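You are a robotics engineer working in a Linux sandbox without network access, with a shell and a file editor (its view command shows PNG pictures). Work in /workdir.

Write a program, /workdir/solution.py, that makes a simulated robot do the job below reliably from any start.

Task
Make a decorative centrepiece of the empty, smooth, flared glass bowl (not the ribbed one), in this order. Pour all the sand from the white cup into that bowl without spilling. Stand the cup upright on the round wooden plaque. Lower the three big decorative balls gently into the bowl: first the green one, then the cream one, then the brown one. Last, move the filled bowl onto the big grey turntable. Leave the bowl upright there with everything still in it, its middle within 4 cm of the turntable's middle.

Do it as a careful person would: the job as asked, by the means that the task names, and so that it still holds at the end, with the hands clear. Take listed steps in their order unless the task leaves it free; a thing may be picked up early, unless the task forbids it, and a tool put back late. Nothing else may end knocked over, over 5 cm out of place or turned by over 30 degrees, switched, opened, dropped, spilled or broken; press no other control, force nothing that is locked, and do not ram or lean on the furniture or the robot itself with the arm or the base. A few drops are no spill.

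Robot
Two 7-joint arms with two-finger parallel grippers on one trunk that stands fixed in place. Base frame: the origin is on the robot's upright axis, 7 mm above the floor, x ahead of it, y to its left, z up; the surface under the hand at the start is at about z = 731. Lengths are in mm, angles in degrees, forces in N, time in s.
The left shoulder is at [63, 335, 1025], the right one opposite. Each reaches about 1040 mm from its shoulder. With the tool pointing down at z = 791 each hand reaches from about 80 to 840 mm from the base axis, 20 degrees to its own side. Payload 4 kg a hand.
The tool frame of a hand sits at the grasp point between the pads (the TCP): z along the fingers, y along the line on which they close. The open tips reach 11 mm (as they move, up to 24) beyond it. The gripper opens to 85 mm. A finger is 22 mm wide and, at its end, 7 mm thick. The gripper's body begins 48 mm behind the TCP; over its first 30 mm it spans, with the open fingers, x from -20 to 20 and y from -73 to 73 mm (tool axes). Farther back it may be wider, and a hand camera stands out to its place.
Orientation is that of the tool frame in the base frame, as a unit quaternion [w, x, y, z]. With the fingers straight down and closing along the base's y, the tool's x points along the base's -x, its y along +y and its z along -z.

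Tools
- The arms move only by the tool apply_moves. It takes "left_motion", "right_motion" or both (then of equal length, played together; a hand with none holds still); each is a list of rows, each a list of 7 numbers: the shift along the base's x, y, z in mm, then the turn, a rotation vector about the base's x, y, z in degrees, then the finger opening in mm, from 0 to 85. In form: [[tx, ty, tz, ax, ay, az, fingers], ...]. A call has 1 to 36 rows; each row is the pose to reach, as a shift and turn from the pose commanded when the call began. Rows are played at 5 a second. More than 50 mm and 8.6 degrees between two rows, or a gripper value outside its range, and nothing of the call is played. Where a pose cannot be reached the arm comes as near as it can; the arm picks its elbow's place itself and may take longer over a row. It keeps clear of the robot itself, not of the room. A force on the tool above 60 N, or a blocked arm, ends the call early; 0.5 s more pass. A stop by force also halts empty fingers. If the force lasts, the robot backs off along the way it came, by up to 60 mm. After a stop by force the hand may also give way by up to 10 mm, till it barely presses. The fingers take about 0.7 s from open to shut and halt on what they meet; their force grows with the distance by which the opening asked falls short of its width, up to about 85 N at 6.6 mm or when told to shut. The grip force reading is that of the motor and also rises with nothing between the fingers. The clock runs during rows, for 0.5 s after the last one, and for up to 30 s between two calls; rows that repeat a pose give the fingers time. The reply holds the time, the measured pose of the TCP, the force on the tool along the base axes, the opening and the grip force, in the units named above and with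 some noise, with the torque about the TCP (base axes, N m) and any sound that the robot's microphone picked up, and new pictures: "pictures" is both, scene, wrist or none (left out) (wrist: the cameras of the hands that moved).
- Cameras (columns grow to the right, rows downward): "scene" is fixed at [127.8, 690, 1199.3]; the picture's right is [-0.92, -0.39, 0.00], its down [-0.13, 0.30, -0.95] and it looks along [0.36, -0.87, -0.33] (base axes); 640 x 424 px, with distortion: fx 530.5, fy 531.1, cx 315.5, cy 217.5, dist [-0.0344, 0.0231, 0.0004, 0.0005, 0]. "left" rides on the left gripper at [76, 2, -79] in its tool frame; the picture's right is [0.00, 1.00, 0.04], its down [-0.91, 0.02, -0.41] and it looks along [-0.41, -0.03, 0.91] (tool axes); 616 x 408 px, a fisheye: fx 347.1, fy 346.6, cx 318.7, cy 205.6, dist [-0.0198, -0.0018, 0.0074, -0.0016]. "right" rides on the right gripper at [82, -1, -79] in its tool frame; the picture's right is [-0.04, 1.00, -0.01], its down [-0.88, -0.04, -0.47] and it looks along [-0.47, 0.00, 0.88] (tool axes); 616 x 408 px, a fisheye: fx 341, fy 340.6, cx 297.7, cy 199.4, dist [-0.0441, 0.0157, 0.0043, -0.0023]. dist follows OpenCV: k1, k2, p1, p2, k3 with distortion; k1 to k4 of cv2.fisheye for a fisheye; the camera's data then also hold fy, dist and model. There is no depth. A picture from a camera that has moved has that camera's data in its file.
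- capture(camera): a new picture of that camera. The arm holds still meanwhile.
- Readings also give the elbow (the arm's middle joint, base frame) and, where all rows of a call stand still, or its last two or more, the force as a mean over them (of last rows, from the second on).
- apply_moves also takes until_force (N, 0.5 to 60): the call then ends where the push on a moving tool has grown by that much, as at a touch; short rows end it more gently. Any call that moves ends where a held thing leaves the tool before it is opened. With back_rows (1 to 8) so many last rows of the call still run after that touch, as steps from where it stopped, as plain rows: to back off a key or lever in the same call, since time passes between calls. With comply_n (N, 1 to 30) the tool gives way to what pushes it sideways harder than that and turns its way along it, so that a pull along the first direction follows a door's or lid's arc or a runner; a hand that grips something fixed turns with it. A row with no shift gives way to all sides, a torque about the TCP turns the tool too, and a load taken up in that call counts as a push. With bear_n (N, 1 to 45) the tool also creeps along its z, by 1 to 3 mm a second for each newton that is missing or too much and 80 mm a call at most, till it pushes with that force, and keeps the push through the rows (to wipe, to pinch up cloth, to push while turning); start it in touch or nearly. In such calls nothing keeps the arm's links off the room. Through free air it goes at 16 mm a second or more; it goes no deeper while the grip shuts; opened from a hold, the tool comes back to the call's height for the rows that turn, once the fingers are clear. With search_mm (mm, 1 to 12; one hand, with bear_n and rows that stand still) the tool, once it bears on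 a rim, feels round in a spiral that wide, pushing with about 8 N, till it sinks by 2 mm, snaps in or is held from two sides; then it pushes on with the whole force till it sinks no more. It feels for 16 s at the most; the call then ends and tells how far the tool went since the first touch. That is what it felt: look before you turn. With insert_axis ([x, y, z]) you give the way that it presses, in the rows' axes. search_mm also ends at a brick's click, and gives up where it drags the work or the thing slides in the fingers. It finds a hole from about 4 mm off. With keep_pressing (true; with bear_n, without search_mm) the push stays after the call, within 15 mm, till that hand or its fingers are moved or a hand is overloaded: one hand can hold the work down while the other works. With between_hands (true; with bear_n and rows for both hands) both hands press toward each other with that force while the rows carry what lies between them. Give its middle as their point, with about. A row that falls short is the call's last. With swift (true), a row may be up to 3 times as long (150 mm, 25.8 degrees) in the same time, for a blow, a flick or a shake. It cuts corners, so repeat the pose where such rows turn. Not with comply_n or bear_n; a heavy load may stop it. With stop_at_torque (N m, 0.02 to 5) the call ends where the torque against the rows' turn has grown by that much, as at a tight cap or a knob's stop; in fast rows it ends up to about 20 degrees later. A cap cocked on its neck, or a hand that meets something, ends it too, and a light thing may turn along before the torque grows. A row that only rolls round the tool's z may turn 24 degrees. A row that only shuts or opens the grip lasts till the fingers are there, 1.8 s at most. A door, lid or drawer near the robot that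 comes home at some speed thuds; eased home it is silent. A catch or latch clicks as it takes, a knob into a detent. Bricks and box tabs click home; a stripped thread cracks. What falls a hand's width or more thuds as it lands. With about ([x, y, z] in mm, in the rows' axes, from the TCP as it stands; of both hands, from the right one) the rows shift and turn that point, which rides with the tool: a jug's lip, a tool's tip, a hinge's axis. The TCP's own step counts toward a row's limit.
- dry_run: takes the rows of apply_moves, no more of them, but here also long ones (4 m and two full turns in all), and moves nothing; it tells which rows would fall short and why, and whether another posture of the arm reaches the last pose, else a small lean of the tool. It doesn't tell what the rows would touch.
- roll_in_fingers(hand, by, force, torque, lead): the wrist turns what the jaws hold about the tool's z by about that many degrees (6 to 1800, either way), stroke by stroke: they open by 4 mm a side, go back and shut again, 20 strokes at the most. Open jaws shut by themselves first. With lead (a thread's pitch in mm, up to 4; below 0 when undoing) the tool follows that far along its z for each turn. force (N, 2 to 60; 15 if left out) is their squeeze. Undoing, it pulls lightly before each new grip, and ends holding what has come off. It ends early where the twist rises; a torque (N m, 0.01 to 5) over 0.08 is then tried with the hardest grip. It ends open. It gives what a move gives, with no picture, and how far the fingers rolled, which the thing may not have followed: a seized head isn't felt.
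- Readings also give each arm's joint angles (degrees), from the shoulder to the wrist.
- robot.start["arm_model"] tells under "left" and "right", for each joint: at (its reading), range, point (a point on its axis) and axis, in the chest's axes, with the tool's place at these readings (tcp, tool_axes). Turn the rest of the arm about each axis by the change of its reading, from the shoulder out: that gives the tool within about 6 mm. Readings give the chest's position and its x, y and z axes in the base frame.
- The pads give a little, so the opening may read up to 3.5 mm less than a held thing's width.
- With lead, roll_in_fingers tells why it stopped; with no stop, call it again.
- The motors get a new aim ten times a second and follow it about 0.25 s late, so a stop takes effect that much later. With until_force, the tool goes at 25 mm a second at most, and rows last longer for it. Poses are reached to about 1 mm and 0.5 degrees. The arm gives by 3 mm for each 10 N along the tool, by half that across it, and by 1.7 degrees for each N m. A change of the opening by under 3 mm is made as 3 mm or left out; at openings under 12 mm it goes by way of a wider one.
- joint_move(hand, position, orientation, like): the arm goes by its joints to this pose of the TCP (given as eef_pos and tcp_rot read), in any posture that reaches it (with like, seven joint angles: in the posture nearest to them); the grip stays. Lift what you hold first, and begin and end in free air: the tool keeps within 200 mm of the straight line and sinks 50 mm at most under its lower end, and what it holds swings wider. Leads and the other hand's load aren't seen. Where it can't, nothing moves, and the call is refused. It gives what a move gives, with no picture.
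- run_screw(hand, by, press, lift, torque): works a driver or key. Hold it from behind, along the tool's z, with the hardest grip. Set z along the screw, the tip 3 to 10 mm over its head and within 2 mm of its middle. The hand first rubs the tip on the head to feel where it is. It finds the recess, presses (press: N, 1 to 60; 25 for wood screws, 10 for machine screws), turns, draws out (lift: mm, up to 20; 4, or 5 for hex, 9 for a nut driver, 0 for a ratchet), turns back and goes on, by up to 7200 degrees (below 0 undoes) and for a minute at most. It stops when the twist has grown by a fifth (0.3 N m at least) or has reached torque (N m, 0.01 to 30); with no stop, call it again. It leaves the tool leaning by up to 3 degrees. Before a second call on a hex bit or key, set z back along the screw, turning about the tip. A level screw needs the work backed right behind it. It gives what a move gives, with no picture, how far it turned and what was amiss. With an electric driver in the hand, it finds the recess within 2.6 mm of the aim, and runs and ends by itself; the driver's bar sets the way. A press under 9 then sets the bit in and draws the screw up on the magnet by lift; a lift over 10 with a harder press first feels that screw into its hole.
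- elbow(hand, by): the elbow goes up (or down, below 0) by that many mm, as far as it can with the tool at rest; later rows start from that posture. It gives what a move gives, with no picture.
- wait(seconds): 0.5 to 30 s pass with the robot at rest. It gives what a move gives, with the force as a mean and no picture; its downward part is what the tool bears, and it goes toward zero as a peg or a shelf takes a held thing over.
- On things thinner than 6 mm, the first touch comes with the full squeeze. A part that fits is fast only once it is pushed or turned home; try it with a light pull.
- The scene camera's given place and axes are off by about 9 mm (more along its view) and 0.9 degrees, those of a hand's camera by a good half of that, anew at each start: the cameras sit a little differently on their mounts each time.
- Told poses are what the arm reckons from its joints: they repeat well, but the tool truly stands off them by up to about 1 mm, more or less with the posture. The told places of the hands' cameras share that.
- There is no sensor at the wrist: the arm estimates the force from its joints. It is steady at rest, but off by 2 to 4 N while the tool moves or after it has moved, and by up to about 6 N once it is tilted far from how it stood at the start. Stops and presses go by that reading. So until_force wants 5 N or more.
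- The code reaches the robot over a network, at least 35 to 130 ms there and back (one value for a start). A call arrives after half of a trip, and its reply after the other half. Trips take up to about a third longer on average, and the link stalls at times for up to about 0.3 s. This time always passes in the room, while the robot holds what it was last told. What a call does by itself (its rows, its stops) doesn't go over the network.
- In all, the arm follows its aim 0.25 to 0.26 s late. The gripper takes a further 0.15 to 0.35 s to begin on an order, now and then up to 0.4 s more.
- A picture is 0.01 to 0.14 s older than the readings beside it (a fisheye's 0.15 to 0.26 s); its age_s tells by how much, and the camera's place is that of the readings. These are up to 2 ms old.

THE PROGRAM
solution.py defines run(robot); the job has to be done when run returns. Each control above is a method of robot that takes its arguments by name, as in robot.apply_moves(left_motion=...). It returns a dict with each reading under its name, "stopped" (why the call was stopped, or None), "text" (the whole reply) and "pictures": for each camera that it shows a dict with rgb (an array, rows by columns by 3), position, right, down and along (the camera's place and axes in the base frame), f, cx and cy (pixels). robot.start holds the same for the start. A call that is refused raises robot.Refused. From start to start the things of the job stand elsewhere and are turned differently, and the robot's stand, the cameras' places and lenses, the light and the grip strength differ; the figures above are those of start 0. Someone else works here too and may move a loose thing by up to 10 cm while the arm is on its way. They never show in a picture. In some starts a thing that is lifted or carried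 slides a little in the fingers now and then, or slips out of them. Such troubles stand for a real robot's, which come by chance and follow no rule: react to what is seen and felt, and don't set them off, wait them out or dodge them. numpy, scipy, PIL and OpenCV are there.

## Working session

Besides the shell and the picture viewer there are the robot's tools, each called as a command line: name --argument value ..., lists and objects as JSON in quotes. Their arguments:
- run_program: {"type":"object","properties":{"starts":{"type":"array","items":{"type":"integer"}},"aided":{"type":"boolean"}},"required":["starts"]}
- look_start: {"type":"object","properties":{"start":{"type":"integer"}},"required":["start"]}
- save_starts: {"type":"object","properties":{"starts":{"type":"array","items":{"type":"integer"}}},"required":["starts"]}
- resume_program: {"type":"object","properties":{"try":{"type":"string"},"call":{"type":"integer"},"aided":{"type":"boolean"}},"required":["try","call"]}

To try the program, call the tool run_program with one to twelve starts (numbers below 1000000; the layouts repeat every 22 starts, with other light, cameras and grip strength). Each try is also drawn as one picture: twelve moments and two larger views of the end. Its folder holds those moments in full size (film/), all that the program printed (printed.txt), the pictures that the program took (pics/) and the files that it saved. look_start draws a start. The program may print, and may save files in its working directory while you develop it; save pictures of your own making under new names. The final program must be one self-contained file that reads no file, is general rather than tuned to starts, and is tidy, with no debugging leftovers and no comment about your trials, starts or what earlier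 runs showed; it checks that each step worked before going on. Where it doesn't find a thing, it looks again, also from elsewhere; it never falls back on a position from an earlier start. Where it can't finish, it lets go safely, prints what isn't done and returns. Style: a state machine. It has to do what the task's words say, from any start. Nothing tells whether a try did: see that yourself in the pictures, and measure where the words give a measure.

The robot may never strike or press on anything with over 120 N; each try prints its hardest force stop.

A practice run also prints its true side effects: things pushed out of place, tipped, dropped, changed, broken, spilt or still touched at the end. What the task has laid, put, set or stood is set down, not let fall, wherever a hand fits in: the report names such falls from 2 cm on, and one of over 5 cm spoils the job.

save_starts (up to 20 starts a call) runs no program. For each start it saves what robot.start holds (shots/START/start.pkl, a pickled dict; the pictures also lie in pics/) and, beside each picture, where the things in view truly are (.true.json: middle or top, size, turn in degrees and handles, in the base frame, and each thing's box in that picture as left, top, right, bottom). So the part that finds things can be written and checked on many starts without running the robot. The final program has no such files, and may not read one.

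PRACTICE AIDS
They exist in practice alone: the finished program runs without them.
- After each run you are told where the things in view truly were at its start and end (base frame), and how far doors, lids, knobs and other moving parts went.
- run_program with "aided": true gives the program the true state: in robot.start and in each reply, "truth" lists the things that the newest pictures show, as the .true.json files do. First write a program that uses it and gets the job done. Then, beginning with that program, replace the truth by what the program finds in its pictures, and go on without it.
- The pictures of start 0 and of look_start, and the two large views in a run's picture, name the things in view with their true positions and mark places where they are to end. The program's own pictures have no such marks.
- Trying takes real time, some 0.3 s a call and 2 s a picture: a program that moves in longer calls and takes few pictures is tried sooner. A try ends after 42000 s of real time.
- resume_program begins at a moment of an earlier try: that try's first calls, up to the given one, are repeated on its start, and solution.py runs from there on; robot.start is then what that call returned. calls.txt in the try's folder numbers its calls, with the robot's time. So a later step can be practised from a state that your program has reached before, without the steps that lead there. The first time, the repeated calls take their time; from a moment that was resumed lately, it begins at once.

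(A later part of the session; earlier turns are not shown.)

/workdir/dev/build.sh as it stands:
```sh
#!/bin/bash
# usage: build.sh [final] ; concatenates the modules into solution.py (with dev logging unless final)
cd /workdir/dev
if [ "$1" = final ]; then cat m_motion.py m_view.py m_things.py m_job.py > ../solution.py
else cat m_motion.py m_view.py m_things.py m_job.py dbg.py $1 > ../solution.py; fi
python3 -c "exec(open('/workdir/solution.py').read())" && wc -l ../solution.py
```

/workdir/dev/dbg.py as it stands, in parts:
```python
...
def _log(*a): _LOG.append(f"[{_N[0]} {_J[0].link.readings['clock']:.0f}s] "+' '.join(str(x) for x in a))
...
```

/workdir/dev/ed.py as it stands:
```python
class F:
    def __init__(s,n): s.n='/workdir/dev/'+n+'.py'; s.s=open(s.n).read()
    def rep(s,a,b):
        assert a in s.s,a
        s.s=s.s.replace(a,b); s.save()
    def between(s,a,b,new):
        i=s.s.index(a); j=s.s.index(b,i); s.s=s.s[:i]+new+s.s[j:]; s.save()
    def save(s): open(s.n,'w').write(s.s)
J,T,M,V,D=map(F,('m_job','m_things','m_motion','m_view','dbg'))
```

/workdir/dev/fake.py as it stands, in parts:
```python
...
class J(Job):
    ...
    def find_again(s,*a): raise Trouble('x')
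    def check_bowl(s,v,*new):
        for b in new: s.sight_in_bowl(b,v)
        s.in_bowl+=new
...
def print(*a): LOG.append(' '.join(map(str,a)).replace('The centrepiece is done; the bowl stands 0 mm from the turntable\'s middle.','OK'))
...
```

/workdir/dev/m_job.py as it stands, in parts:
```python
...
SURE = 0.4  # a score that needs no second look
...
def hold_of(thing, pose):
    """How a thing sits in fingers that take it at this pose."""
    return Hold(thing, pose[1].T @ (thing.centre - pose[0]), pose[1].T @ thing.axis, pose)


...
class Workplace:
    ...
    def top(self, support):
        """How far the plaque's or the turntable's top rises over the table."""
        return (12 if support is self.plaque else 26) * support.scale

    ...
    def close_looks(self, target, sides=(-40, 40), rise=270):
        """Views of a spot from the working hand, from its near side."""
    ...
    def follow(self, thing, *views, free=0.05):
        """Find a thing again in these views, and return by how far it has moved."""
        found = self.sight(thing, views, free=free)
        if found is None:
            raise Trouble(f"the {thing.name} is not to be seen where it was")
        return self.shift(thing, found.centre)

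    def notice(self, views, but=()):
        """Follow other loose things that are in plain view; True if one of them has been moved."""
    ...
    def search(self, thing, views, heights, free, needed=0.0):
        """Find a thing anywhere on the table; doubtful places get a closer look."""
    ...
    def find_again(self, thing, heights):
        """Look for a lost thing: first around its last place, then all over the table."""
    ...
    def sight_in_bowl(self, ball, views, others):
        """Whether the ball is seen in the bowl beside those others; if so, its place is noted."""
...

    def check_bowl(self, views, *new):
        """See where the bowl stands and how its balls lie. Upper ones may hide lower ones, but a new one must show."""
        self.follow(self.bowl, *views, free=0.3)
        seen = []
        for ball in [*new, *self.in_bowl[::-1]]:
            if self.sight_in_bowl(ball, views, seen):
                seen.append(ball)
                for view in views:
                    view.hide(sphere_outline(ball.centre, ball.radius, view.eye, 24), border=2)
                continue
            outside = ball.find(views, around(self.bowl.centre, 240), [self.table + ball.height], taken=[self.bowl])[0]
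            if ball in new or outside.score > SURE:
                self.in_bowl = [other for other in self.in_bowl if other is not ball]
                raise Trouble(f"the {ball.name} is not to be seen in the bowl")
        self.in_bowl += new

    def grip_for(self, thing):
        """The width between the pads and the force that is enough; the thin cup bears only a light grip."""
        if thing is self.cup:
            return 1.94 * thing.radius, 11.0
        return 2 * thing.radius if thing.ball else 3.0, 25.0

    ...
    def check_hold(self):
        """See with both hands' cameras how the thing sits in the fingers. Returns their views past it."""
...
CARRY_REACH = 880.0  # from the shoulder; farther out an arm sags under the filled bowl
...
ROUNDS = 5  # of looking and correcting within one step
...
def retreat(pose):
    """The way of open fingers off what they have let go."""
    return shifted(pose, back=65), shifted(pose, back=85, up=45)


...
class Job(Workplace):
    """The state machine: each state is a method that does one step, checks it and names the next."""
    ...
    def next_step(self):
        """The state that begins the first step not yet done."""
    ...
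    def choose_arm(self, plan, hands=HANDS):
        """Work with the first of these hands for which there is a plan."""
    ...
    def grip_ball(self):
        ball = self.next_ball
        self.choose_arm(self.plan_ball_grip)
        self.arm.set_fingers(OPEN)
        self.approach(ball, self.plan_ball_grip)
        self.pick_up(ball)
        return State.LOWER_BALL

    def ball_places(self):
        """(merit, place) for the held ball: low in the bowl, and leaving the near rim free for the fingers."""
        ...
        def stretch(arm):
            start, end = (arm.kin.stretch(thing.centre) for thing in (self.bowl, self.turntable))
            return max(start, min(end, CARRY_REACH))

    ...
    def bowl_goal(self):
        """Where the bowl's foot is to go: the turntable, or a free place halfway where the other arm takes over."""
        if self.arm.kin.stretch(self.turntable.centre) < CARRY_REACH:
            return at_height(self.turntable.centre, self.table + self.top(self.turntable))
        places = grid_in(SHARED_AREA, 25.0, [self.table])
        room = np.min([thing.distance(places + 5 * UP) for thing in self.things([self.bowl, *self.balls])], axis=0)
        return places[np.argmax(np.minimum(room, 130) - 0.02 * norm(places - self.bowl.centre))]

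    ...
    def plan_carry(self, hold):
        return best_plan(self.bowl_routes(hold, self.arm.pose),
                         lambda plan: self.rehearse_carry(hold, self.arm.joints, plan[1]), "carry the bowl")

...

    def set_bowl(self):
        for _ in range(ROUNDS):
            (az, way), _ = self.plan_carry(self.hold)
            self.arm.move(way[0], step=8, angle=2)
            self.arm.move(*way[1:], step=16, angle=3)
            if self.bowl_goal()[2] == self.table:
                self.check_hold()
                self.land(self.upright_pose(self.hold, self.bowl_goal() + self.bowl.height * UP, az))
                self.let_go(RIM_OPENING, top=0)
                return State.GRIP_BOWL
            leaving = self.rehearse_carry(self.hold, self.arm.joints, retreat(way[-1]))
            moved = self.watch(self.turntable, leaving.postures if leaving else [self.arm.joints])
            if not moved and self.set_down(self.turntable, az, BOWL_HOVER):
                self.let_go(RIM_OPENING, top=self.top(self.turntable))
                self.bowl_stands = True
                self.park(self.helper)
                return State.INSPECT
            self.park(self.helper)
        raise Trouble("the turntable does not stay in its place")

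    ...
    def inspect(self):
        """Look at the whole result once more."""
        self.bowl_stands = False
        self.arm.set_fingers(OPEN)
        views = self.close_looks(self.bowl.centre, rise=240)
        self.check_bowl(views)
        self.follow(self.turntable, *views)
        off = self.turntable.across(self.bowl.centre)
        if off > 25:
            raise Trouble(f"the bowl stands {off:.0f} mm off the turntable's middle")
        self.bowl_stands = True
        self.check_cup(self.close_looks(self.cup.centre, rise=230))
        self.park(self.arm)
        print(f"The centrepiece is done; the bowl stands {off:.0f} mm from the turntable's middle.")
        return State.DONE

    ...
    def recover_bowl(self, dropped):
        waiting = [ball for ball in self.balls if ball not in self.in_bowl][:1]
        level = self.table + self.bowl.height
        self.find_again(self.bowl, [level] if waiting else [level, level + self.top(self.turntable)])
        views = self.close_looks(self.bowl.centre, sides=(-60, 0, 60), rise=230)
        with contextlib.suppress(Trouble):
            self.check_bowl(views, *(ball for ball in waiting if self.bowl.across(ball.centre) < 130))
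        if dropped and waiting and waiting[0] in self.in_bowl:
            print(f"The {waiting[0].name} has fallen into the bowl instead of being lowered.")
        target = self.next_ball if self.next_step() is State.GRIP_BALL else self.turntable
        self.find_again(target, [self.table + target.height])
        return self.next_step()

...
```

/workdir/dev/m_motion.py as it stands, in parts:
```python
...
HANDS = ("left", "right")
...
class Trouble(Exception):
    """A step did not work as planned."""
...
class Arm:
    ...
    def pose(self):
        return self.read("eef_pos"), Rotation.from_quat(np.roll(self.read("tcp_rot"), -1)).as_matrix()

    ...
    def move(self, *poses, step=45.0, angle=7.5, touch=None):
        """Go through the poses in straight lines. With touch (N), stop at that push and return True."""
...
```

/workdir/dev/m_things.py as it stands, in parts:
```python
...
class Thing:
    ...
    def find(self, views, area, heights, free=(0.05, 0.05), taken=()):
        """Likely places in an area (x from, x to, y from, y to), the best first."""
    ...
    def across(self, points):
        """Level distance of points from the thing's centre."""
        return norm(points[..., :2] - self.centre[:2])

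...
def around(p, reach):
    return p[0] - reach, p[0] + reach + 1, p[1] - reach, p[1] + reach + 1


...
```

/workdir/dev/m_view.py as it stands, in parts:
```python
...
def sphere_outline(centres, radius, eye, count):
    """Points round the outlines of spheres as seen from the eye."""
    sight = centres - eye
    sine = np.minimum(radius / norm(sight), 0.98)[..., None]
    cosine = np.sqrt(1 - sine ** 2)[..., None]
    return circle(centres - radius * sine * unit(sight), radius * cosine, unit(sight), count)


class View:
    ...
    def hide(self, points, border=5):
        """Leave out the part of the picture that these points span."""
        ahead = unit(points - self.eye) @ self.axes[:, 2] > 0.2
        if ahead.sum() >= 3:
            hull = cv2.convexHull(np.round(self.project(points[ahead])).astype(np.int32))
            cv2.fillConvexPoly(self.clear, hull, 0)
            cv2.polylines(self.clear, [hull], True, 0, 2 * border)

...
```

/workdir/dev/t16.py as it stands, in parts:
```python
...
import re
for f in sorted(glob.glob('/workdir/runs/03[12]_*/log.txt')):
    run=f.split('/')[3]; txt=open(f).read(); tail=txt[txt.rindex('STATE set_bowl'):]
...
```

```bash
cd /workdir; ls runs | tail -14; sed -n 205,232p runs/036_start1017/calls.txt | cut -c1-200; cat runs/036_start1017/printed.txt; for r in 037 038 039 040; do echo == $r; head -c 1500 runs/${r}_*/printed.txt; done; cat dev/hook.py; cat dev/mkhook.py; cat dev/st1.py
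```

```text
035_start49
035_start55
036_start1012
036_start1013
036_start1014
036_start1015
036_start1016
036_start1017
036_start1018
036_start1019
037_start1017
038_start1017
039_start1017
040_start1017
205 377.2 s apply_moves
206 381.0 s joint_move
207 382.9 s apply_moves
208 384.9 s apply_moves
209 388.0 s apply_moves
210 389.0 s wait
211 389.1 s capture
212 390.2 s wait
213 390.2 s capture
214 393.1 s apply_moves
215 399.4 s apply_moves
216 401.7 s joint_move
217 402.8 s wait
218 402.9 s capture
219 407.8 s joint_move
220 408.5 s apply_moves
221 409.7 s apply_moves
222 414.4 s joint_move
223 415.4 s wait
224 415.5 s capture
225 416.5 s apply_moves
226 417.5 s wait
227 417.6 s capture
228 418.8 s wait
229 418.8 s capture
230 421.1 s apply_moves
231 422.1 s wait
232 422.2 s capture
The centrepiece is done; the bowl stands 3 mm from the turntable's middle.
== 037
399.4 [687.8, -184.1, 940.0] [3.4, -1.3, -7.0] 4.9 72.3 []
   flared bowl [776.0, -154.0, 879.0] 5 [822.0, 937.0]
   decorative ball [778.0, -173.0, 880.0] 27 [832.0, 929.0]
   decorative ball [800.0, -120.0, 920.0] 28 [869.0, 972.0]
   decorative ball [1248.0, 519.0, 817.0] 4 [779.0, 855.0]
   turntable [788.0, -173.0, 814.0] None None
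Traceback (most recent call last):
  File "solution.py", line 8, in run
    show(robot.capture(camera='scene'))
    ~~~~^^^^^^^^^^^^^^^^^^^^^^^^^^^^^^^
  File "solution.py", line 3, in show
    print(r['clock'], r['right_eef_pos'], r['right_ft_force'], r['right_opening'], r['right_gripper_force'], [l for l in r.get('text','').split('\n') if not l.startswith(('left','right','chest','clock','taken','stops so far'))])
          ~^^^^^^^^^
KeyError: 'clock'
== 038
393.1 [613.  74. 940.] [  2.  -4. -11.] 4.1 71.8 q [ 38.  35.   2.  92.  -5.  15. -86.] bowl [682. 126. 898.] 1 in tool [ -1. -42.  87.] [47. -7. 52.] [[774.0, -163.0, 814.0]] []
394.4 [622.  40. 940.] [  3.  -2. -10.] 4.1 71.4 q [ 34.  34.   2.  94.  -6.  15. -85.] bowl [694.  89. 898.] 1 in tool [ -1. -42.  87.] [47. -9. 52.] [[774.0, -163.0, 814.0]] []
395.8 [635.  -4. 939.] [ 2. -2. -9.] 4.1 72.0 q [ 29.  32.   0.  97.  -7.  13. -83.] bowl [710.  40. 897.] 0 in tool [ -0. -42.  87.] [ 46. -12.  52.] [[774.0, -163.0, 814.0]] []
397.1 [649. -50. 940.] [ 2. -4. -9.] 4.1 71.5 q [ 27.  31.   2.  99.  -7.  12. -82.] bowl [727. -12. 898.] 1 in tool [ -0. -41.  87.] [ 45. -14.  53.] [[774.0, -163.0, 814.0]] []
398.5 [661. -95. 940.] [ 4. -3. -9.] 4.3 71.4 q [ 22.  31.   2.  98.  -8.  14. -81.] bowl [739. -52. 889.] 4 in tool [ -9. -40.  94.] [ 49. -18.  49.] [[774.0, -163.0, 814.0]] []
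400.0 [ 676. -139.  940.] [ 2. -4. -8.] 4.3 72.5 q [ 14.  30.  -2. 101.  -9.   9. -78.] bowl [757. -99. 894.] 4 in tool [-10. -40.  93.] [ 46. -21.  50.] [[774.0, -163.0, 814.0]] []
401.3 [ 686. -180.  940.] [ 2. -2. -9.] 4.3 71.9 q [ 10.  30.  -3. 100.  -7.  11. -80.] bowl [ 770. -146.  892.] 4 in tool [-10. -40.  94.] [ 45. -23.  49.] [[774.0, -163.0, 814.0]] []
402.2 [ 688. -184.  940.] [ 2. -3. -7.] 4.3 72.3 q [  9.  31.  -4. 100.  -7.  11. -79.] bowl [ 771. -149.  892.] 4 in tool [-10. -40.  93.] [ 46. -24.  49.] [[774.0, -163.0, 814.0]] []
== 039
394.2 [616.  62. 960.] F[ 2. -4. -9.] lean 38.4 [686. 114. 918.] 1 [ -1. -43.  87.] ['918/1', '918/1']
395.5 [620.  46. 991.] F[ 2. -5. -9.] lean 38.4 [690.  98. 948.] 1 [ -1. -42.  88.] ['948/1', '948/1']
397.5 [ 630.   17. 1000.] F[  1.  -4. -10.] lean 38.0 [702.  66. 957.] 1 [ -0. -42.  88.] ['957/1', '957/1']
399.6 [ 638.  -16. 1000.] F[ 2. -3. -9.] lean 38.3 [712.  29. 958.] 1 [ -0. -42.  87.] ['958/1', '958/1']
400.8 [ 651.  -48. 1004.] F[ 3. -3. -0.] lean 38.6 [554. -55. 844.] 60 [-39. 169.  71.] ['844/60', '844/60']
402.1 [ 658.  -83. 1001.] F[ 2. -3.  1.] lean 38.4 [588. -47. 844.] 60 [-62. 135.  93.] ['844/60', '844/60']
404.1 [ 667. -118.  997.] F[ 2. -2. -0.] lean 38.3 [564. -51. 844.] 60 [-101.  150.   76.] ['844/60', '844/60']
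405.4 [ 678. -152. 1000.] F[ 1. -3. -1.] lean 38.4 [578. -48. 844.] 60 [-130.  144.   85.] ['844/60', '844/60']
406.7 [ 687. -180. 1001.] F[ 2. -2. -2.] lean 38.4 [568. -50. 844.] 60 [-159.  158.   74.] ['844/60', '844/60']
407.6 [ 687. -184.  999.] F[ 2. -2. -1.] lean 38.3 [568. -50. 844.] 60 [-163.  156.   74.] ['844/60', '844/60']
== 040
395.4 [612.  73. 887.] F[ 1. -4. -8.] op 4.1 z844.0 t1 [ -1. -42.  88.] [47. -7. 52.] 
398.2 [638. -25. 889.] F[ 1. -3. -9.] op 4.1 z846.0 t1 [ -0. -42.  88.] [47. -7. 53.] 
400.9 [613.  73. 888.] F[ 2. -4. -9.] op 4.1 z846.0 t1 [ -1. -42.  87.] [47. -7. 53.] 
403.7 [637. -26. 887.] F[ 2. -4. -7.] op 4.1 z844.0 t1 [ -1. -42.  88.] [47. -8. 52.] 
406.4 [612.  74. 888.] F[  2.  -3. -10.] op 4.1 z845.0 t1 [ -1. -42.  88.] [47. -7. 53.] 
409.2 [637. -25. 888.] F[ 2. -3. -9.] op 4.1 z845.0 t1 [ -0. -42.  87.] [47. -7. 52.] 
411.9 [613.  73. 888.] F[ 3. -3. -9.] op 4.1 z845.0 t1 [ -1. -41.  87.] [47. -8. 53.] 
414.7 [637. -25. 888.] F[ 2. -3. -9.] op 4.1 z846.0 t1 [ -1. -42.  87.] [47. -8. 52.] 
417.5 [613.  73. 888.] F[ 2. -4. -9.] op 4.1 z846.0 t1 [ -0. -42.  88.] [46. -7. 52.] 

_K={'table': 793.1912694664289, 'high': 1138.6, 'mounts': {'left': [3.329042984502402, 1.2182927950884954, 4.754160984072978, -0.3180831433682512, -0.12850737563412676, 0.036007821383631074], 'right': [4.745709971014645, 5.384611182386389, 1.7866040142010915, 0.1275244241921464, 0.43919382779723243, -0.10611096199100954]}, 'things': [('white cup', [488.3364668706905, 452.1127669531037, 883.0302283925547], 37.96100843834361, 89.83895892612577), ('flared bowl', [808.9790857077448, 95.42430021388486, 891.0673434995199], 92.12991326441332, 97.87607403309096), ('wooden plaque', [497.111252118567, -349.5910695258989, 799.9592460906547], 62.78583050992352, 6.767976624225753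), ('turntable', [815.7820148100288, -249.5591226936157, 818.3126133779753], 123.76544394777305, 25.12134391154632), ('green ball', [587.9662835996647, 236.90770555700254, 828.6759392556179], 35.070906130185186, 35.484669789188956), ('cream ball', [535.2255921043433, -49.257531056478875, 829.242043058729], 34.98471447628223, 36.05077359230006), ('brown ball', [575.1356289087469, -170.90937327558015, 828.653825065919], 35.01635289014624, 35.46255559949009), ('spray can', [930.0, 185.0, 1031.8319366828948], 38.698486575643116, 238.64066721646589), ('ribbed bowl', [794.793518088908, 315.0316030069111, 883.8109137600518], 110.79337740633703, 91.37142663693513)], 'extra': {'arm_model': {'left': {'at': [0.68, 11.46, -26.45, 77.86, 5.07, 91.84, 153.53], 'range': [[-175.0, 175.0], [-126.0, 126.0], [-175.0, 175.0], [2.0, 145.0], [-175.0, 175.0], [-117.0, 117.0], [-175.0, 175.0]], 'point': [[60.0, 330.0, -128.4], [60.1, 335.4, 0.0], [101.9, 341.3, 206.2], [140.9, 335.1, 412.9], [324.4, 236.4, 420.2], [419.1, 189.0, 423.6], [419.0, 188.8, 256.2]], 'axis': [[0.0, 0.0, -1.0], [0.0119, 0.9999, 0.0], [0.1986, -0.0024, 0.9801], [0.4472, 0.8901, -0.0885], [0.8944, -0.4461, 0.0322], [0.4464, 0.8949, -0.0002], [0.0, -0.0002, -1.0]], 'slides': [False, False, False, False, False, False, False], 'tcp': [419.0, 188.8, 114.1], 'tool_axes': [[-1.0, 0.0006, 0.0], [0.0006, 1.0, -0.0002], [0.0, -0.0002, -1.0]]}, 'right': {'at': [4.12, 13.82, -26.37, 75.06, 6.09, 92.51, 150.45], 'range': [[-175.0, 175.0], [-126.0, 126.0], [-175.0, 175.0], [2.0, 145.0], [-175.0, 175.0], [-117.0, 117.0], [-175.0, 175.0]], 'point': [[60.0, -330.0, -128.4], [60.4, -335.4, 0.0], [111.0, -338.1, 204.3], [157.9, -329.0, 409.3], [335.9, -220.8, 419.0], [427.9, -168.4, 423.6], [427.7, -168.2, 256.2]], 'axis': [[0.0, 0.0, 1.0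], [-0.0718, 0.9974, 0.0], [-0.2382, -0.0171, -0.9711], [-0.4946, 0.8626, 0.1061], [-0.869, -0.4929, -0.0436], [-0.4934, 0.8698, 0.0002], [0.0002, -0.0001, 1.0]], 'slides': [False, False, False, False, False, False, False], 'tcp': [427.7, -168.2, 114.1], 'tool_axes': [[-1.0, -0.0001, 0.0002], [-0.0001, 1.0, 0.0001], [-0.0002, 0.0001, -1.0]]}}, 'chest position': [0.1, 0.1, 1024.8], 'chest axes': [[1.0, 0.0001, 0.0], [-0.0001, 1.0, 0.0], [0.0, 0.0, 1.0]]}}
_ji=Job.__init__
def _init(self,robot):
    for k,v in _K['extra'].items(): robot.start.setdefault(k,v)
    _ji(self,robot)
Job.__init__=_init
def _survey(self):
    self.table,self.high=_K['table'],_K['high']
    for h in HANDS: self.mounts[h][:]=_K['mounts'][h]
    own={t.name:t for t in (self.cup,self.bowl,self.plaque,self.turntable,*self.balls)}
    for n,c,r,h in _K['things']:
        t=own.get(n)
        if t is None: t=Thing(n,r,h); self.clutter.append(t)
        t.centre,t.radius,t.height=np.array(c),r,h
    self.surveyed=True
    self.tipped=True; self.cup.colour,self.cup.colour_depth=sand_or_grey,0; self.arm.set_fingers(OPEN); self.hold=Hold(self.cup,np.array([22,0,-8.]),UP,self.arm.pose); return State.RECOVER
Job.survey=_survey
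# mkhook.py run 'python code run after restoring' : dev hook that restores the survey's knowledge for resume_program
from off import *
RUN=run=sys.argv[1]; s=int(run.split('start')[1]); d=pickle.load(open(f'/workdir/runs/{run}/views.pkl','rb'))
f='/workdir/dev/m_job.py'; exec(compile(open(f).read(),f,'exec'))
st=start(s)
class R: start=st
j=Job(R); V=list(run_views(RUN,range(9)).values())
for v in V: v.mount=j.mounts[v.hand]
nxt=[9]
def cl(*a,**k):
    W=list(run_views(RUN,range(nxt[0],nxt[0]+2)).values()); nxt[0]+=2
    for v in W: v.mount=j.mounts[v.hand]
    return W
j.close_looks=cl
j.survey_views=lambda:V; j.measure()
K=dict(table=float(j.table),high=float(j.high),mounts={h:m.tolist() for h,m in j.mounts.items()},things=[(t.name,t.centre.tolist(),float(t.radius),float(t.height)) for t in j.things()],
  extra=json.loads(json.dumps({k:st[k] for k in ('arm_model','chest position','chest axes')},default=lambda a:a.tolist())))
open('/workdir/dev/hook.py','w').write(f'''
_K={K!r}
_ji=Job.__init__
def _init(self,robot):
    for k,v in _K['extra'].items(): robot.start.setdefault(k,v)
    _ji(self,robot)
Job.__init__=_init
def _survey(self):
    self.table,self.high=_K['table'],_K['high']
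    for h in HANDS: self.mounts[h][:]=_K['mounts'][h]
    own={{t.name:t for t in (self.cup,self.bowl,self.plaque,self.turntable,*self.balls)}}
    for n,c,r,h in _K['things']:
        t=own.get(n)
        if t is None: t=Thing(n,r,h); self.clutter.append(t)
        t.centre,t.radius,t.height=np.array(c),r,h
    self.surveyed=True
    {sys.argv[2]}
Job.survey=_survey
''')
import sys,pickle,glob,numpy as np
from scipy.spatial.transform import Rotation as Ro
I=lambda v:','.join(str(round(x)) for x in v)
for f in sorted(sum([glob.glob(f'/workdir/runs/{a}_*/views.pkl') for a in sys.argv[2:]],[])):
    d=pickle.load(open(f,'rb')).get('replies',[]); out=[]
    for h in ('left','right'):
        ref=None
        for r in d:
            if h+'_eef_pos' not in r: continue
            p=np.array(r[h+'_eef_pos']); R=Ro.from_quat(np.roll(r[h+'_tcp_rot'],-1)).as_matrix()
            T=[t for t in r.get('truth',[]) if t['name']=='flared bowl']
            if r[h+'_opening']>6: ref=None; continue
            if not T: continue
            rel=R.T@(T[0]['centre']-p)
            if ref is None: ref=rel; out.append(f'| {h[0]} {I(rel)}')
            elif np.linalg.norm(rel-ref)>4.5: out.append(f"[{r['n']}{r['name'][0]} {I(rel-ref)} t{T[0]['tilt']}]"); ref=rel
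    print(f.split('/')[3],*out)
```

```bash
cd /workdir; grep -H "TRUE slid flared" runs/*/log.txt | sed 's#runs/##; s#/log.txt##; s/TRUE slid flared bowl//' | cut -c1-150 | tail -60
```

```text
010_start1:[213 383s]  apply_moves [ 3.2  7.1 -3.4]
010_start1:[214 388s]  apply_moves [-1.1  2.3  6.5]
010_start1:[221 401s]  apply_moves [-3.7 -6.1  1.2]
010_start1:[223 406s]  apply_moves [ 0.3 -3.5 -0.6]
010_start1:[224 408s]  apply_moves [-2.2 11.2 10. ]
010_start1:[265 473s]  apply_moves [ 2.9  7.1 -2.8]
010_start1:[268 486s]  apply_moves [-2.4 -6.7  2.4]
010_start1:[273 495s]  apply_moves [-0.2  9.   9.5]
010_start1:[315 561s]  apply_moves [ 1.   7.8 -1.4]
010_start1:[319 574s]  apply_moves [-1.3 -7.8  1.2]
010_start1:[322 579s]  apply_moves [-0.1  2.4  1.4]
010_start1:[324 584s]  apply_moves [-0.4  6.3  7.6]
010_start4:[261 488s]  apply_moves [ 3.1  4.5 -1. ]
010_start4:[268 502s]  apply_moves [-0.7  2.7  5.5]
012_start20:[196 358s]  apply_moves [1.8 0.1 2.5] tilt 2 op 3.6 45.0
012_start6:[196 366s]  apply_moves [0.7 6.4 6.6] tilt 2 op 5.5 20.7
012_start6:[200 370s]  apply_moves [ -2.8 -10.   -5.4] tilt 11 op 3.1 17.5
012_start6:[204 376s]  apply_moves [-0.2 -4.9 -3.1] tilt 13 op 5.1 20.2
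012_start6:[205 378s]  apply_moves [-1.3  4.5  2.6] tilt 12 op 3.1 17.8
013_start18:[220 381s]  apply_moves [0.2 1.6 2.6] tilt 7 op 4.5 33.8
013_start3:[230 416s]  apply_moves [ 2.3 -0.4  3.2] tilt 8 op 3.7 42.1
013_start6:[230 420s]  apply_moves [ 0.6 -4.3 -2.8] tilt 6 op 3.1 17.9
017_start3:[183 478s]  apply_moves [ 0.8 -0.3  4.8] tilt 1 op 3.7 41.8
018_start3:[237 586s]  wait [ -0.1 -21.2  -6. ] tilt 1 op 3.7 42.6
019_start1:[206 378s]  apply_moves [3.6 0.9 4.1] tilt 3 op 3.1 85.5
019_start19:[220 422s]  apply_moves [0.5 4.3 6.3] tilt 4 op 5.6 22.4
019_start19:[235 440s]  apply_moves [ 0.4 -4.7 -1.7] tilt 4 op 4.0 20.8
019_start8:[222 393s]  apply_moves [-3.6  3.2  9.4] tilt 1 op 4.3 51.5
022_start16:[191 482s]  apply_moves [-28.9   8.3   6.6] tilt 16 op 3.5 82.8
022_start16:[197 500s]  apply_moves [-27.7 -11.1 -17.5] tilt 31 op 2.9 81.6
022_start16:[218 548s]  apply_moves [0.8 8.  5.7] tilt 29 op 3.5 82.1
022_start16:[223 552s]  apply_moves [1.  3.9 1.6] tilt 25 op 3.5 82.0
022_start16:[234 566s]  apply_moves [  3.2 -11.1  -3.1] tilt 19 op 2.9 82.2
022_start16:[235 568s]  apply_moves [-6.9 11.   6.9] tilt 0 op 12.2 1.1
022_start16:[286 662s]  apply_moves [ 2.7 -0.7  5.3] tilt 2 op 2.9 82.1
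026_start11:[196 443s]  apply_moves [-0.7  1.   5.2] tilt 1 op 3.2 61.9
031_start23:[214 385s]  apply_moves [2.1 0.5 3.3] tilt 1 op 3.1 70.6
032_start46:[240 432s]  apply_moves [-1.5 -0.2  4. ] tilt 1 op 3.2 43.5
033_start42:[306 544s]  apply_moves [  1.6 -26.2  21.4] tilt 6 op 39.9 0.8
033_start44:[285 505s]  apply_moves [-4.7 50.9 38.8] tilt 0 op 40.0 0.1
033_start44:[345 605s]  apply_moves [ 5.1  1.8 11.9] tilt 3 op 3.2 44.3
033_start45:[320 566s]  wait [0.1 4.2 1.5] tilt 12 op 9.6 25.5
033_start45:[323 571s]  apply_moves [-0.4 16.2  3.7] tilt 13 op 14.0 25.9
033_start45:[324 572s]  apply_moves [ 0.1 -5.2 -0.7] tilt 9 op 12.0 25.9
033_start45:[325 575s]  apply_moves [  0.  -23.7  -5.9] tilt 5 op 5.2 25.7
033_start45:[373 652s]  apply_moves [ 1.7 16.   7.2] tilt 12 op 10.0 25.5
033_start45:[375 659s]  apply_moves [ 0.1 10.6 14.6] tilt 6 op 40.8 0.4
033_start45:[440 762s]  apply_moves [ 0.6 -5.  -2. ] tilt 2 op 4.4 23.6
```

```bash
cd /workdir; python3 - <<'E'
import glob,re,collections
C=collections.Counter(); S=collections.defaultdict(list)
for f in sorted(glob.glob('runs/0[23]*/log.txt')):
    r=f.split('/')[1]
    if int(r[:3])<26: continue
    st=None; last={}
    for l in open(f):
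        if 'STATE' in l: st=l.split()[-1]
        m=re.search(r'find (\w+) ball v \S.*?\] ([\d.]+)@',l)
        if m: last[m[1]]=float(m[2])
        m=re.search(r'inbowl (\w+) ball (\w+) \[(.*?)\]',l)
        if m:
            C[st,m[1],m[2]]+=1
            if m[2]=='True': S[st,m[1]].append(last.get(m[1]))
            else: print(r,st,l.strip()[:120],last.get(m[1]))
for k in sorted(C): print(k,C[k])
import numpy as np
for k in sorted(S): print(k,np.percentile(S[k],[0,10,50,90]).round(2))
E
sed -n '/STATE grip_bowl/,$p' runs/031_start23/log.txt | cut -c1-190
```

```text
028_start38 lower_ball [197 373s]   inbowl cream ball False [ 0.5 37.9 81.5] err [0.5 2.  1.8] 0.26
028_start38 inspect [242 468s]   inbowl cream ball False [ 0.5 37.9 81.5] err [-15.6   4.6   1.2] 0.31
030_start109 lower_ball [191 347s]   inbowl cream ball False [ 0.2 33.9 83.1] err [ 4.2 -0.5  2.8] 0.25
033_start41 recover [206 402s]   inbowl brown ball False [-58.6 -86.2  32.6] err [-56.9 -68.5 -14.7] 0.08
033_start42 lower_ball [245 435s]   inbowl green ball False [18.9  5.4 51.7] err [ 0.2 -0.   1.4] 0.74
('inspect', 'brown', 'True') 36
('inspect', 'cream', 'False') 1
('inspect', 'cream', 'True') 35
('inspect', 'green', 'True') 36
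('lower_ball', 'brown', 'True') 33
('lower_ball', 'cream', 'False') 2
('lower_ball', 'cream', 'True') 61
('lower_ball', 'green', 'False') 1
('lower_ball', 'green', 'True') 94
('recover', 'brown', 'False') 1
('recover', 'brown', 'True') 8
('recover', 'cream', 'True') 19
('recover', 'green', 'True') 25
('inspect', 'brown') [0.77 0.79 0.81 0.83]
('inspect', 'cream') [0.38 0.43 0.56 0.62]
('inspect', 'green') [0.57 0.6  0.64 0.68]
('lower_ball', 'brown') [0.63 0.76 0.81 0.83]
('lower_ball', 'cream') [0.21 0.37 0.49 0.59]
('lower_ball', 'green') [0.48 0.6  0.69 0.73]
('recover', 'brown') [0.8  0.81 0.83 0.83]
('recover', 'cream') [0.4  0.46 0.59 0.67]
('recover', 'green') [0.65 0.67 0.72 0.76]
[190 344s] STATE grip_bowl
[194 352s]    find turntable v [55] 0.68@0 0.46@5 0.34@21 0.30@12 [ 766.9 -274.9  811.6] r 122.3 err [-1.1  1.1 -3.4]
[194 352s]   sight turntable 0.68 moved 0.4 err [-1.1  1.1 -3.4]
[194 352s]    find flared bowl v [55] 0.69@0 0.69@0 0.28@24 0.15@92 [797.1  62.5 885.3] r 91.1 err [-0.9 -1.5  0.3]
[194 352s]   sight flared bowl 0.69 moved 2.0 err [-0.9 -1.5  0.3]
[195 355s]   plan grip the bowl margin 36 clear 69 qend [ 28.  47.   0.  81.  -0.  12. -89.] 0.0s
[198 361s]    find flared bowl v [56] 0.67@0 0.34@10 0.27@105 0.24@47 [797.1  64.  885.2] r 91.1 err [-0.9  0.   0.2]
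[198 361s]   sight flared bowl 0.67 moved 0.8 err [-0.9  0.   0.2]
[201 364s]    find flared bowl v [57] 0.52@0 0.26@109 0.24@10 0.16@54 [795.7  63.6 885.2] r 91.1 err [-2.3 -0.4  0.2]
[201 364s]   sight flared bowl 0.52 moved 1.4 err [-2.2 -0.4  0.2]
[204 368s]    find flared bowl v [58] 0.40@0 0.21@156 0.20@163 0.08@39 [793.6  62.8 885.2] r 91.1 err [-4.4 -1.2  0.2]
[204 368s]   sight flared bowl 0.40 moved 2.4 err [-4.4 -1.2  0.1]
[205 370s]   plan carry the bowl margin 39 clear 24 qend [  5.  29.   1. 106.  -7.   6. -83.] 0.0s
[209 380s]   closed flared bowl 3.0 0.0 3.9 72.1 q [ 29.3  44.7   2.2  80.8  -4.8  15.5 -85.9]
[213 382s]   held flared bowl v [59, 60] 0.61 d [-2.7 -1.3  1.5] tilt 1.7 err [-1.2  0.5 -2.5] truetilt 1 op 3.9 71.0
[213 382s] STATE set_bowl
[213 382s]   plan carry the bowl margin 38 clear 46 qend [  6.  28.   2. 103.  -7.  11. -83.] 0.0s
[214 385s] TRUE slid flared bowl apply_moves [2.1 0.5 3.3] tilt 1 op 3.1 70.6
[218 394s]    find turntable v [61] 0.37@0 0.35@156 0.33@17 0.31@14 [ 766.4 -275.6  811.6] r 122.3 err [-1.6  0.4 -3.4]
[218 394s]   sight turntable 0.37 moved 0.8 err [-1.5  0.4 -3.4]
[223 397s]   held flared bowl v [62, 63] 0.50 d [1.4 0.6 2.3] tilt 1.4 err [-0.9  2.2 -3.3] truetilt 2 op 3.1 71.1
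[223 397s]    find turntable v [62, 63] 0.42@0 0.22@144 0.20@93 0.15@105 [ 766.9 -275.2  811.6] r 122.3 err [-1.1  0.8 -3.4]
[223 397s]   sight turntable 0.42 moved 0.6 err [-1.1  0.8 -3.4]
[225 403s]   ! apply_moves ['touch'] [ 680.5 -280.7  907.6] [ 2.3 -4.5 -0.2] 3.1
[225 403s]   lowered [ 0.3 -0.1 -1.2] F [ 2.3 -4.5 -0.2] q [  5.1  31.5   1.1 106.3  -9.9   4.2 -82. ] rel bowl [ -26.4 -337.8  124.2]
[229 415s] STATE inspect
[236 427s]    find turntable v [64, 65] 0.46@0 0.30@28 0.26@19 0.24@26 [ 766.7 -275.3  811.6] r 122.3 err [-1.3  0.7 -3.4]
[236 427s]   sight turntable 0.46 moved 0.2 err [-1.3  0.7 -3.4]
[236 427s]    find flared bowl v [64, 65] 0.81@0 0.37@20 0.30@23 0.29@14 [ 767.6 -275.9  911.6] r 91.1 err [-0.4  0.1 -0.4]
[236 427s]   sight flared bowl 0.81 moved 1.1 err [-0.4  0.1 -0.4]
[236 427s]    find brown ball v [64, 65] 0.83@0 0.83@0 0.83@0 0.60@14 [ 809.7 -294.3  913. ] r 34.6 err [-1.3 -0.3 -0. ]
[236 427s]   inbowl brown ball True [ 42.1 -18.4  98.1] err [-1.3 -0.3 -0. ]
[236 427s]    find cream ball v [64, 65] 0.51@0 0.51@0 0.51@0 0.32@72 [ 772.2 -236.4  905.3] r 34.6 err [-0.8 -0.4  0.3]
[236 427s]   inbowl cream ball True [ 4.5 39.5 90.4] err [-0.8 -0.4  0.3]
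[236 427s]    find green ball v [64, 65] 0.63@0 0.63@0 0.44@20 0.32@73 [ 757.5 -292.5  867.5] r 34.7 err [-0.5  0.5  0.5]
[236 427s]   inbowl green ball True [-10.2 -16.6  52.5] err [-0.5  0.5  0.5]
[242 440s]    find white cup v [66, 67] 0.70@0 0.34@18 0.31@13 [ 501.3 -292.8  888.9] r 37.7 err [0.3 0.2 0.9]
[242 440s]   sight white cup 0.70 moved 1.3 err [ 0.4 -0.2  1.1]
[242 440s]    find wooden plaque v [66, 67] 0.66@0 0.52@8 0.43@9 0.38@10 [ 501.7 -293.1  794.3] r 61.3 err [-0.3 -0.1  0.3]
[242 440s]   sight wooden plaque 0.66 moved 0.2 err [-0.3 -0.1  0.3]
[243 444s] PRINT The centrepiece is done; the bowl stands 1 mm from the turntable's middle.
[243 444s] real 935 cpu 33 MB 333
```

```bash
cd /workdir; ls runs/036_start1017/pics | tail -22; ls runs/036_start1017/pics | grep -v '^000_' | grep -c png
```

```text
246_left.json
246_left.png
251_left.json
251_left.png
258_left.json
258_left.png
261_right.json
261_right.png
263_left.json
263_left.png
266_right.json
266_right.png
268_left.json
268_left.png
279_right.json
279_right.png
282_right.json
282_right.png
286_right.json
286_right.png
289_right.json
289_right.png
71
```

```bash
cd /workdir/dev; python3 - <<'E'
from ed import *
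J.between('    def check_bowl(self, views, *new):','    def grip_for(self, thing):','''    def check_bowl(self, views, *new, must_show=()):
        """See where the bowl stands and how its balls lie, and return those that may be hidden by upper ones."""
        self.follow(self.bowl, *views, free=0.3)
        seen = []
        for ball in [*new, *self.in_bowl[::-1]]:
            if self.sight_in_bowl(ball, views, seen):
                seen.append(ball)
                for view in views:
                    view.hide(sphere_outline(ball.centre, ball.radius, view.eye, 24), border=2)
                continue
            outside = ball.find(views, around(self.bowl.centre, 240), [self.table + ball.height], taken=[self.bowl])[0]
            if ball in (*new, *must_show) or outside.score > SURE:
                self.in_bowl = [other for other in self.in_bowl if other is not ball]
                raise Trouble(f"the {ball.name} is not to be seen in the bowl")
        self.in_bowl += new
        return [ball for ball in self.in_bowl if ball not in seen]

''')
J.between('    def set_bowl(self):','            if self.bowl_goal()[2] == self.table:','''    def carry_bowl(self, short_by=None):
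        """Carry the bowl toward its goal, or until it is that short of the turntable; returns the azimuth there."""
        (az, way), _ = self.plan_carry(self.hold)
        self.arm.move(way[0], step=8, angle=2)
        if short_by:
            way = [pose for pose in way if self.turntable.across(pose[0] + pose[1] @ self.hold.centre) > short_by]
        self.arm.move(*way[1:], step=11, angle=2)
        return az

    def set_bowl(self):
        self.carry_bowl(short_by=self.turntable.radius + 0.5 * self.bowl.radius)
        self.notice(self.check_hold())  # a bowl that has sagged is levelled before it could catch the edge
        for _ in range(ROUNDS):
            az = self.carry_bowl()
''')
J.rep('retreat(way[-1]))','retreat(self.arm.pose))')
J.rep('''        self.check_bowl(views)
        self.follow(self.turntable, *views)
        off = self.turntable.across(self.bowl.centre)
        if off > 25:
            raise Trouble(f"the bowl stands {off:.0f} mm off the turntable's middle")
        self.bowl_stands = True
''','''        for thing in (self.bowl, self.turntable):
            self.follow(thing, *views)
        off = self.turntable.across(self.bowl.centre)
        if off > 25:
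            raise Trouble(f"the bowl stands {off:.0f} mm off the turntable's middle")
        self.bowl_stands = True
        unseen = self.check_bowl(views)
        if unseen:
            self.check_bowl(self.close_looks(self.bowl.centre, sides=(-80, 0, 80), rise=200), must_show=unseen)
''')
J.rep('''        level = self.table + self.bowl.height
        self.find_again(self.bowl, [level] if waiting else [level, level + self.top(self.turntable)])
''','''        levels = self.table + self.bowl.height + np.array([0, self.top(self.turntable)])
        self.find_again(self.bowl, levels[1:] if self.bowl_stands else levels[:1] if waiting else levels)
''')
J.rep('''        self.choose_arm(self.plan_ball_grip)
''','''        far_right = self.arms["left"].kin.stretch(self.bowl.centre) > CARRY_REACH
        self.choose_arm(self.plan_ball_grip, HANDS[::-1] if far_right else HANDS)
''')
E
sed -n '/def carry_bowl/,/def put_back/p' m_job.py; cat drop2.py drop3.py
```

```text
    def carry_bowl(self, short_by=None):
        """Carry the bowl toward its goal, or until it is that short of the turntable; returns the azimuth there."""
        (az, way), _ = self.plan_carry(self.hold)
        self.arm.move(way[0], step=8, angle=2)
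        if short_by:
            way = [pose for pose in way if self.turntable.across(pose[0] + pose[1] @ self.hold.centre) > short_by]
        self.arm.move(*way[1:], step=11, angle=2)
        return az

    def set_bowl(self):
        self.carry_bowl(short_by=self.turntable.radius + 0.5 * self.bowl.radius)
        self.notice(self.check_hold())  # a bowl that has sagged is levelled before it could catch the edge
        for _ in range(ROUNDS):
            az = self.carry_bowl()
            if self.bowl_goal()[2] == self.table:
                self.check_hold()
                self.land(self.upright_pose(self.hold, self.bowl_goal() + self.bowl.height * UP, az))
                self.let_go(RIM_OPENING, top=0)
                return State.GRIP_BOWL
            leaving = self.rehearse_carry(self.hold, self.arm.joints, retreat(self.arm.pose))
            moved = self.watch(self.turntable, leaving.postures if leaving else [self.arm.joints])
            if not moved and self.set_down(self.turntable, az, BOWL_HOVER):
                self.let_go(RIM_OPENING, top=self.top(self.turntable))
                self.bowl_stands = True
                self.park(self.helper)
                return State.INSPECT
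            self.park(self.helper)
        raise Trouble("the turntable does not stay in its place")

    # ---- checking and putting right

    def inspect(self):
        """Look at the whole result once more."""
        self.bowl_stands = False
        self.arm.set_fingers(OPEN)
        views = self.close_looks(self.bowl.centre, rise=240)
        for thing in (self.bowl, self.turntable):
            self.follow(thing, *views)
        off = self.turntable.across(self.bowl.centre)
        if off > 25:
            raise Trouble(f"the bowl stands {off:.0f} mm off the turntable's middle")
        self.bowl_stands = True
        unseen = self.check_bowl(views)
        if unseen:
            self.check_bowl(self.close_looks(self.bowl.centre, sides=(-80, 0, 80), rise=200), must_show=unseen)
        self.check_cup(self.close_looks(self.cup.centre, rise=230))
        self.park(self.arm)
        print(f"The centrepiece is done; the bowl stands {off:.0f} mm from the turntable's middle.")
        return State.DONE

    def put_back(self):

_rng=np.random.default_rng()
_lb=Job.lower_ball; _sb=Job.set_bowl
_DROP=set(_rng.choice(3,2,replace=False).tolist()); _BD=[_rng.uniform()<0.6]
def _lower(self):
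    if len(self.in_bowl) in _DROP:
        _DROP.discard(len(self.in_bowl))
        route,pose,trial=self.plan_ball_release(); self.watch(self.bowl,trial.postures); path=resample([self.arm.pose,*route],20,5); k=_rng.integers(3,len(path)); self.arm.move(*path[:k]); _log('DROP way',k,len(path))
        self.arm.set_fingers(OPEN); raise Trouble('ball dropped by hook')
    return _lb(self)
def _set(self):
    if _BD[0]:
        _BD[0]=False
        (az,way),_=self.plan_carry(self.hold); self.arm.move(way[0],step=8,angle=2)
        if _rng.uniform()<0.5: self.arm.move(*way[1:-1],step=16,angle=3)
        self.arm.set_fingers(40); raise Trouble('bowl dropped by hook')
    return _sb(self)
Job.lower_ball=_lower; Job.set_bowl=_set

_rng=np.random.default_rng()
_lb=Job.lower_ball; _DROP={0,int(_rng.integers(1,3))}
def _lower(self):
    if len(self.in_bowl) in _DROP:
        _DROP.discard(len(self.in_bowl))
        route,pose,trial=self.plan_ball_release(); self.watch(self.bowl,trial.postures); path=resample([self.arm.pose,*route],20,5); k=len(path)-_rng.integers(0,3); self.arm.move(*path[:k]); _log('DROP way',k,len(path))
        self.arm.set_fingers(OPEN); raise Trouble('ball dropped by hook')
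    return _lb(self)
Job.lower_ball=_lower
```

```bash
cd /workdir/dev; python3 - <<'E'
from ed import *
J.rep('''levels[1:] if self.bowl_stands else levels[:1] if waiting else levels)''','''[self.bowl.centre[2]] if waiting else levels)''')
E
cat > miss.py <<'E'

_gb=Job.grip_ball; _MISS=[True]
def _grip(self):
    if len(self.in_bowl)==2 and _MISS[0]:
        _MISS[0]=False; b=self.balls[2]; self.hold=hold_of(b,self.arm.pose); b.centre=self.ball_places()[0][1]; self.hold=None
        self.in_bowl.append(b); _log('MISS'); return self.next_step()
    return _gb(self)
Job.grip_ball=_grip
E
sed -i 's/def check_bowl(s,v,\*new):/def check_bowl(s,v,*new,**k):/' fake.py
time python3 fake.py 0 'range(22)' 0 q; python3 fake.py 0 '[2,20,16]' 0 | cut -c1-600; ./build.sh miss.py
```

```text
2 gc:12/47 p:12/20 sco:26/27 ggb:43/20 lgb:36/27 gcb:46/53 lcb:52/32 gbb:47/32 lbb:30/36 gb:5/61 cb:10/22 cb:10/48 cb:7/37 OK | mm 7 calls 105 looks 70 4s
20 gc:14/54 p:14/24 sco:24/27 ggb:55/33 lgb:43/29 gcb:39/53 lcb:39/26 gbb:35/53 lbb:34/37 Wflar446 gb:5/61 cb:10/22 cb:10/48 cb:13/54 OK | mm 9 calls 105 looks 70 4s
16 gc:14/62 p:14/24 sco:20/27 ggb:54/44 lgb:50/32 gcb:50/53 lcb:30/36 gbb:39/40 lbb:38/37 Wflar446 gb:18/61 cb:18/23 cb:18/38 cb:22/41 OK | mm 14 calls 105 looks 70 4s
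2054 ../solution.py
real	1m18.238s
user	1m17.768s
sys	0m0.189s
```

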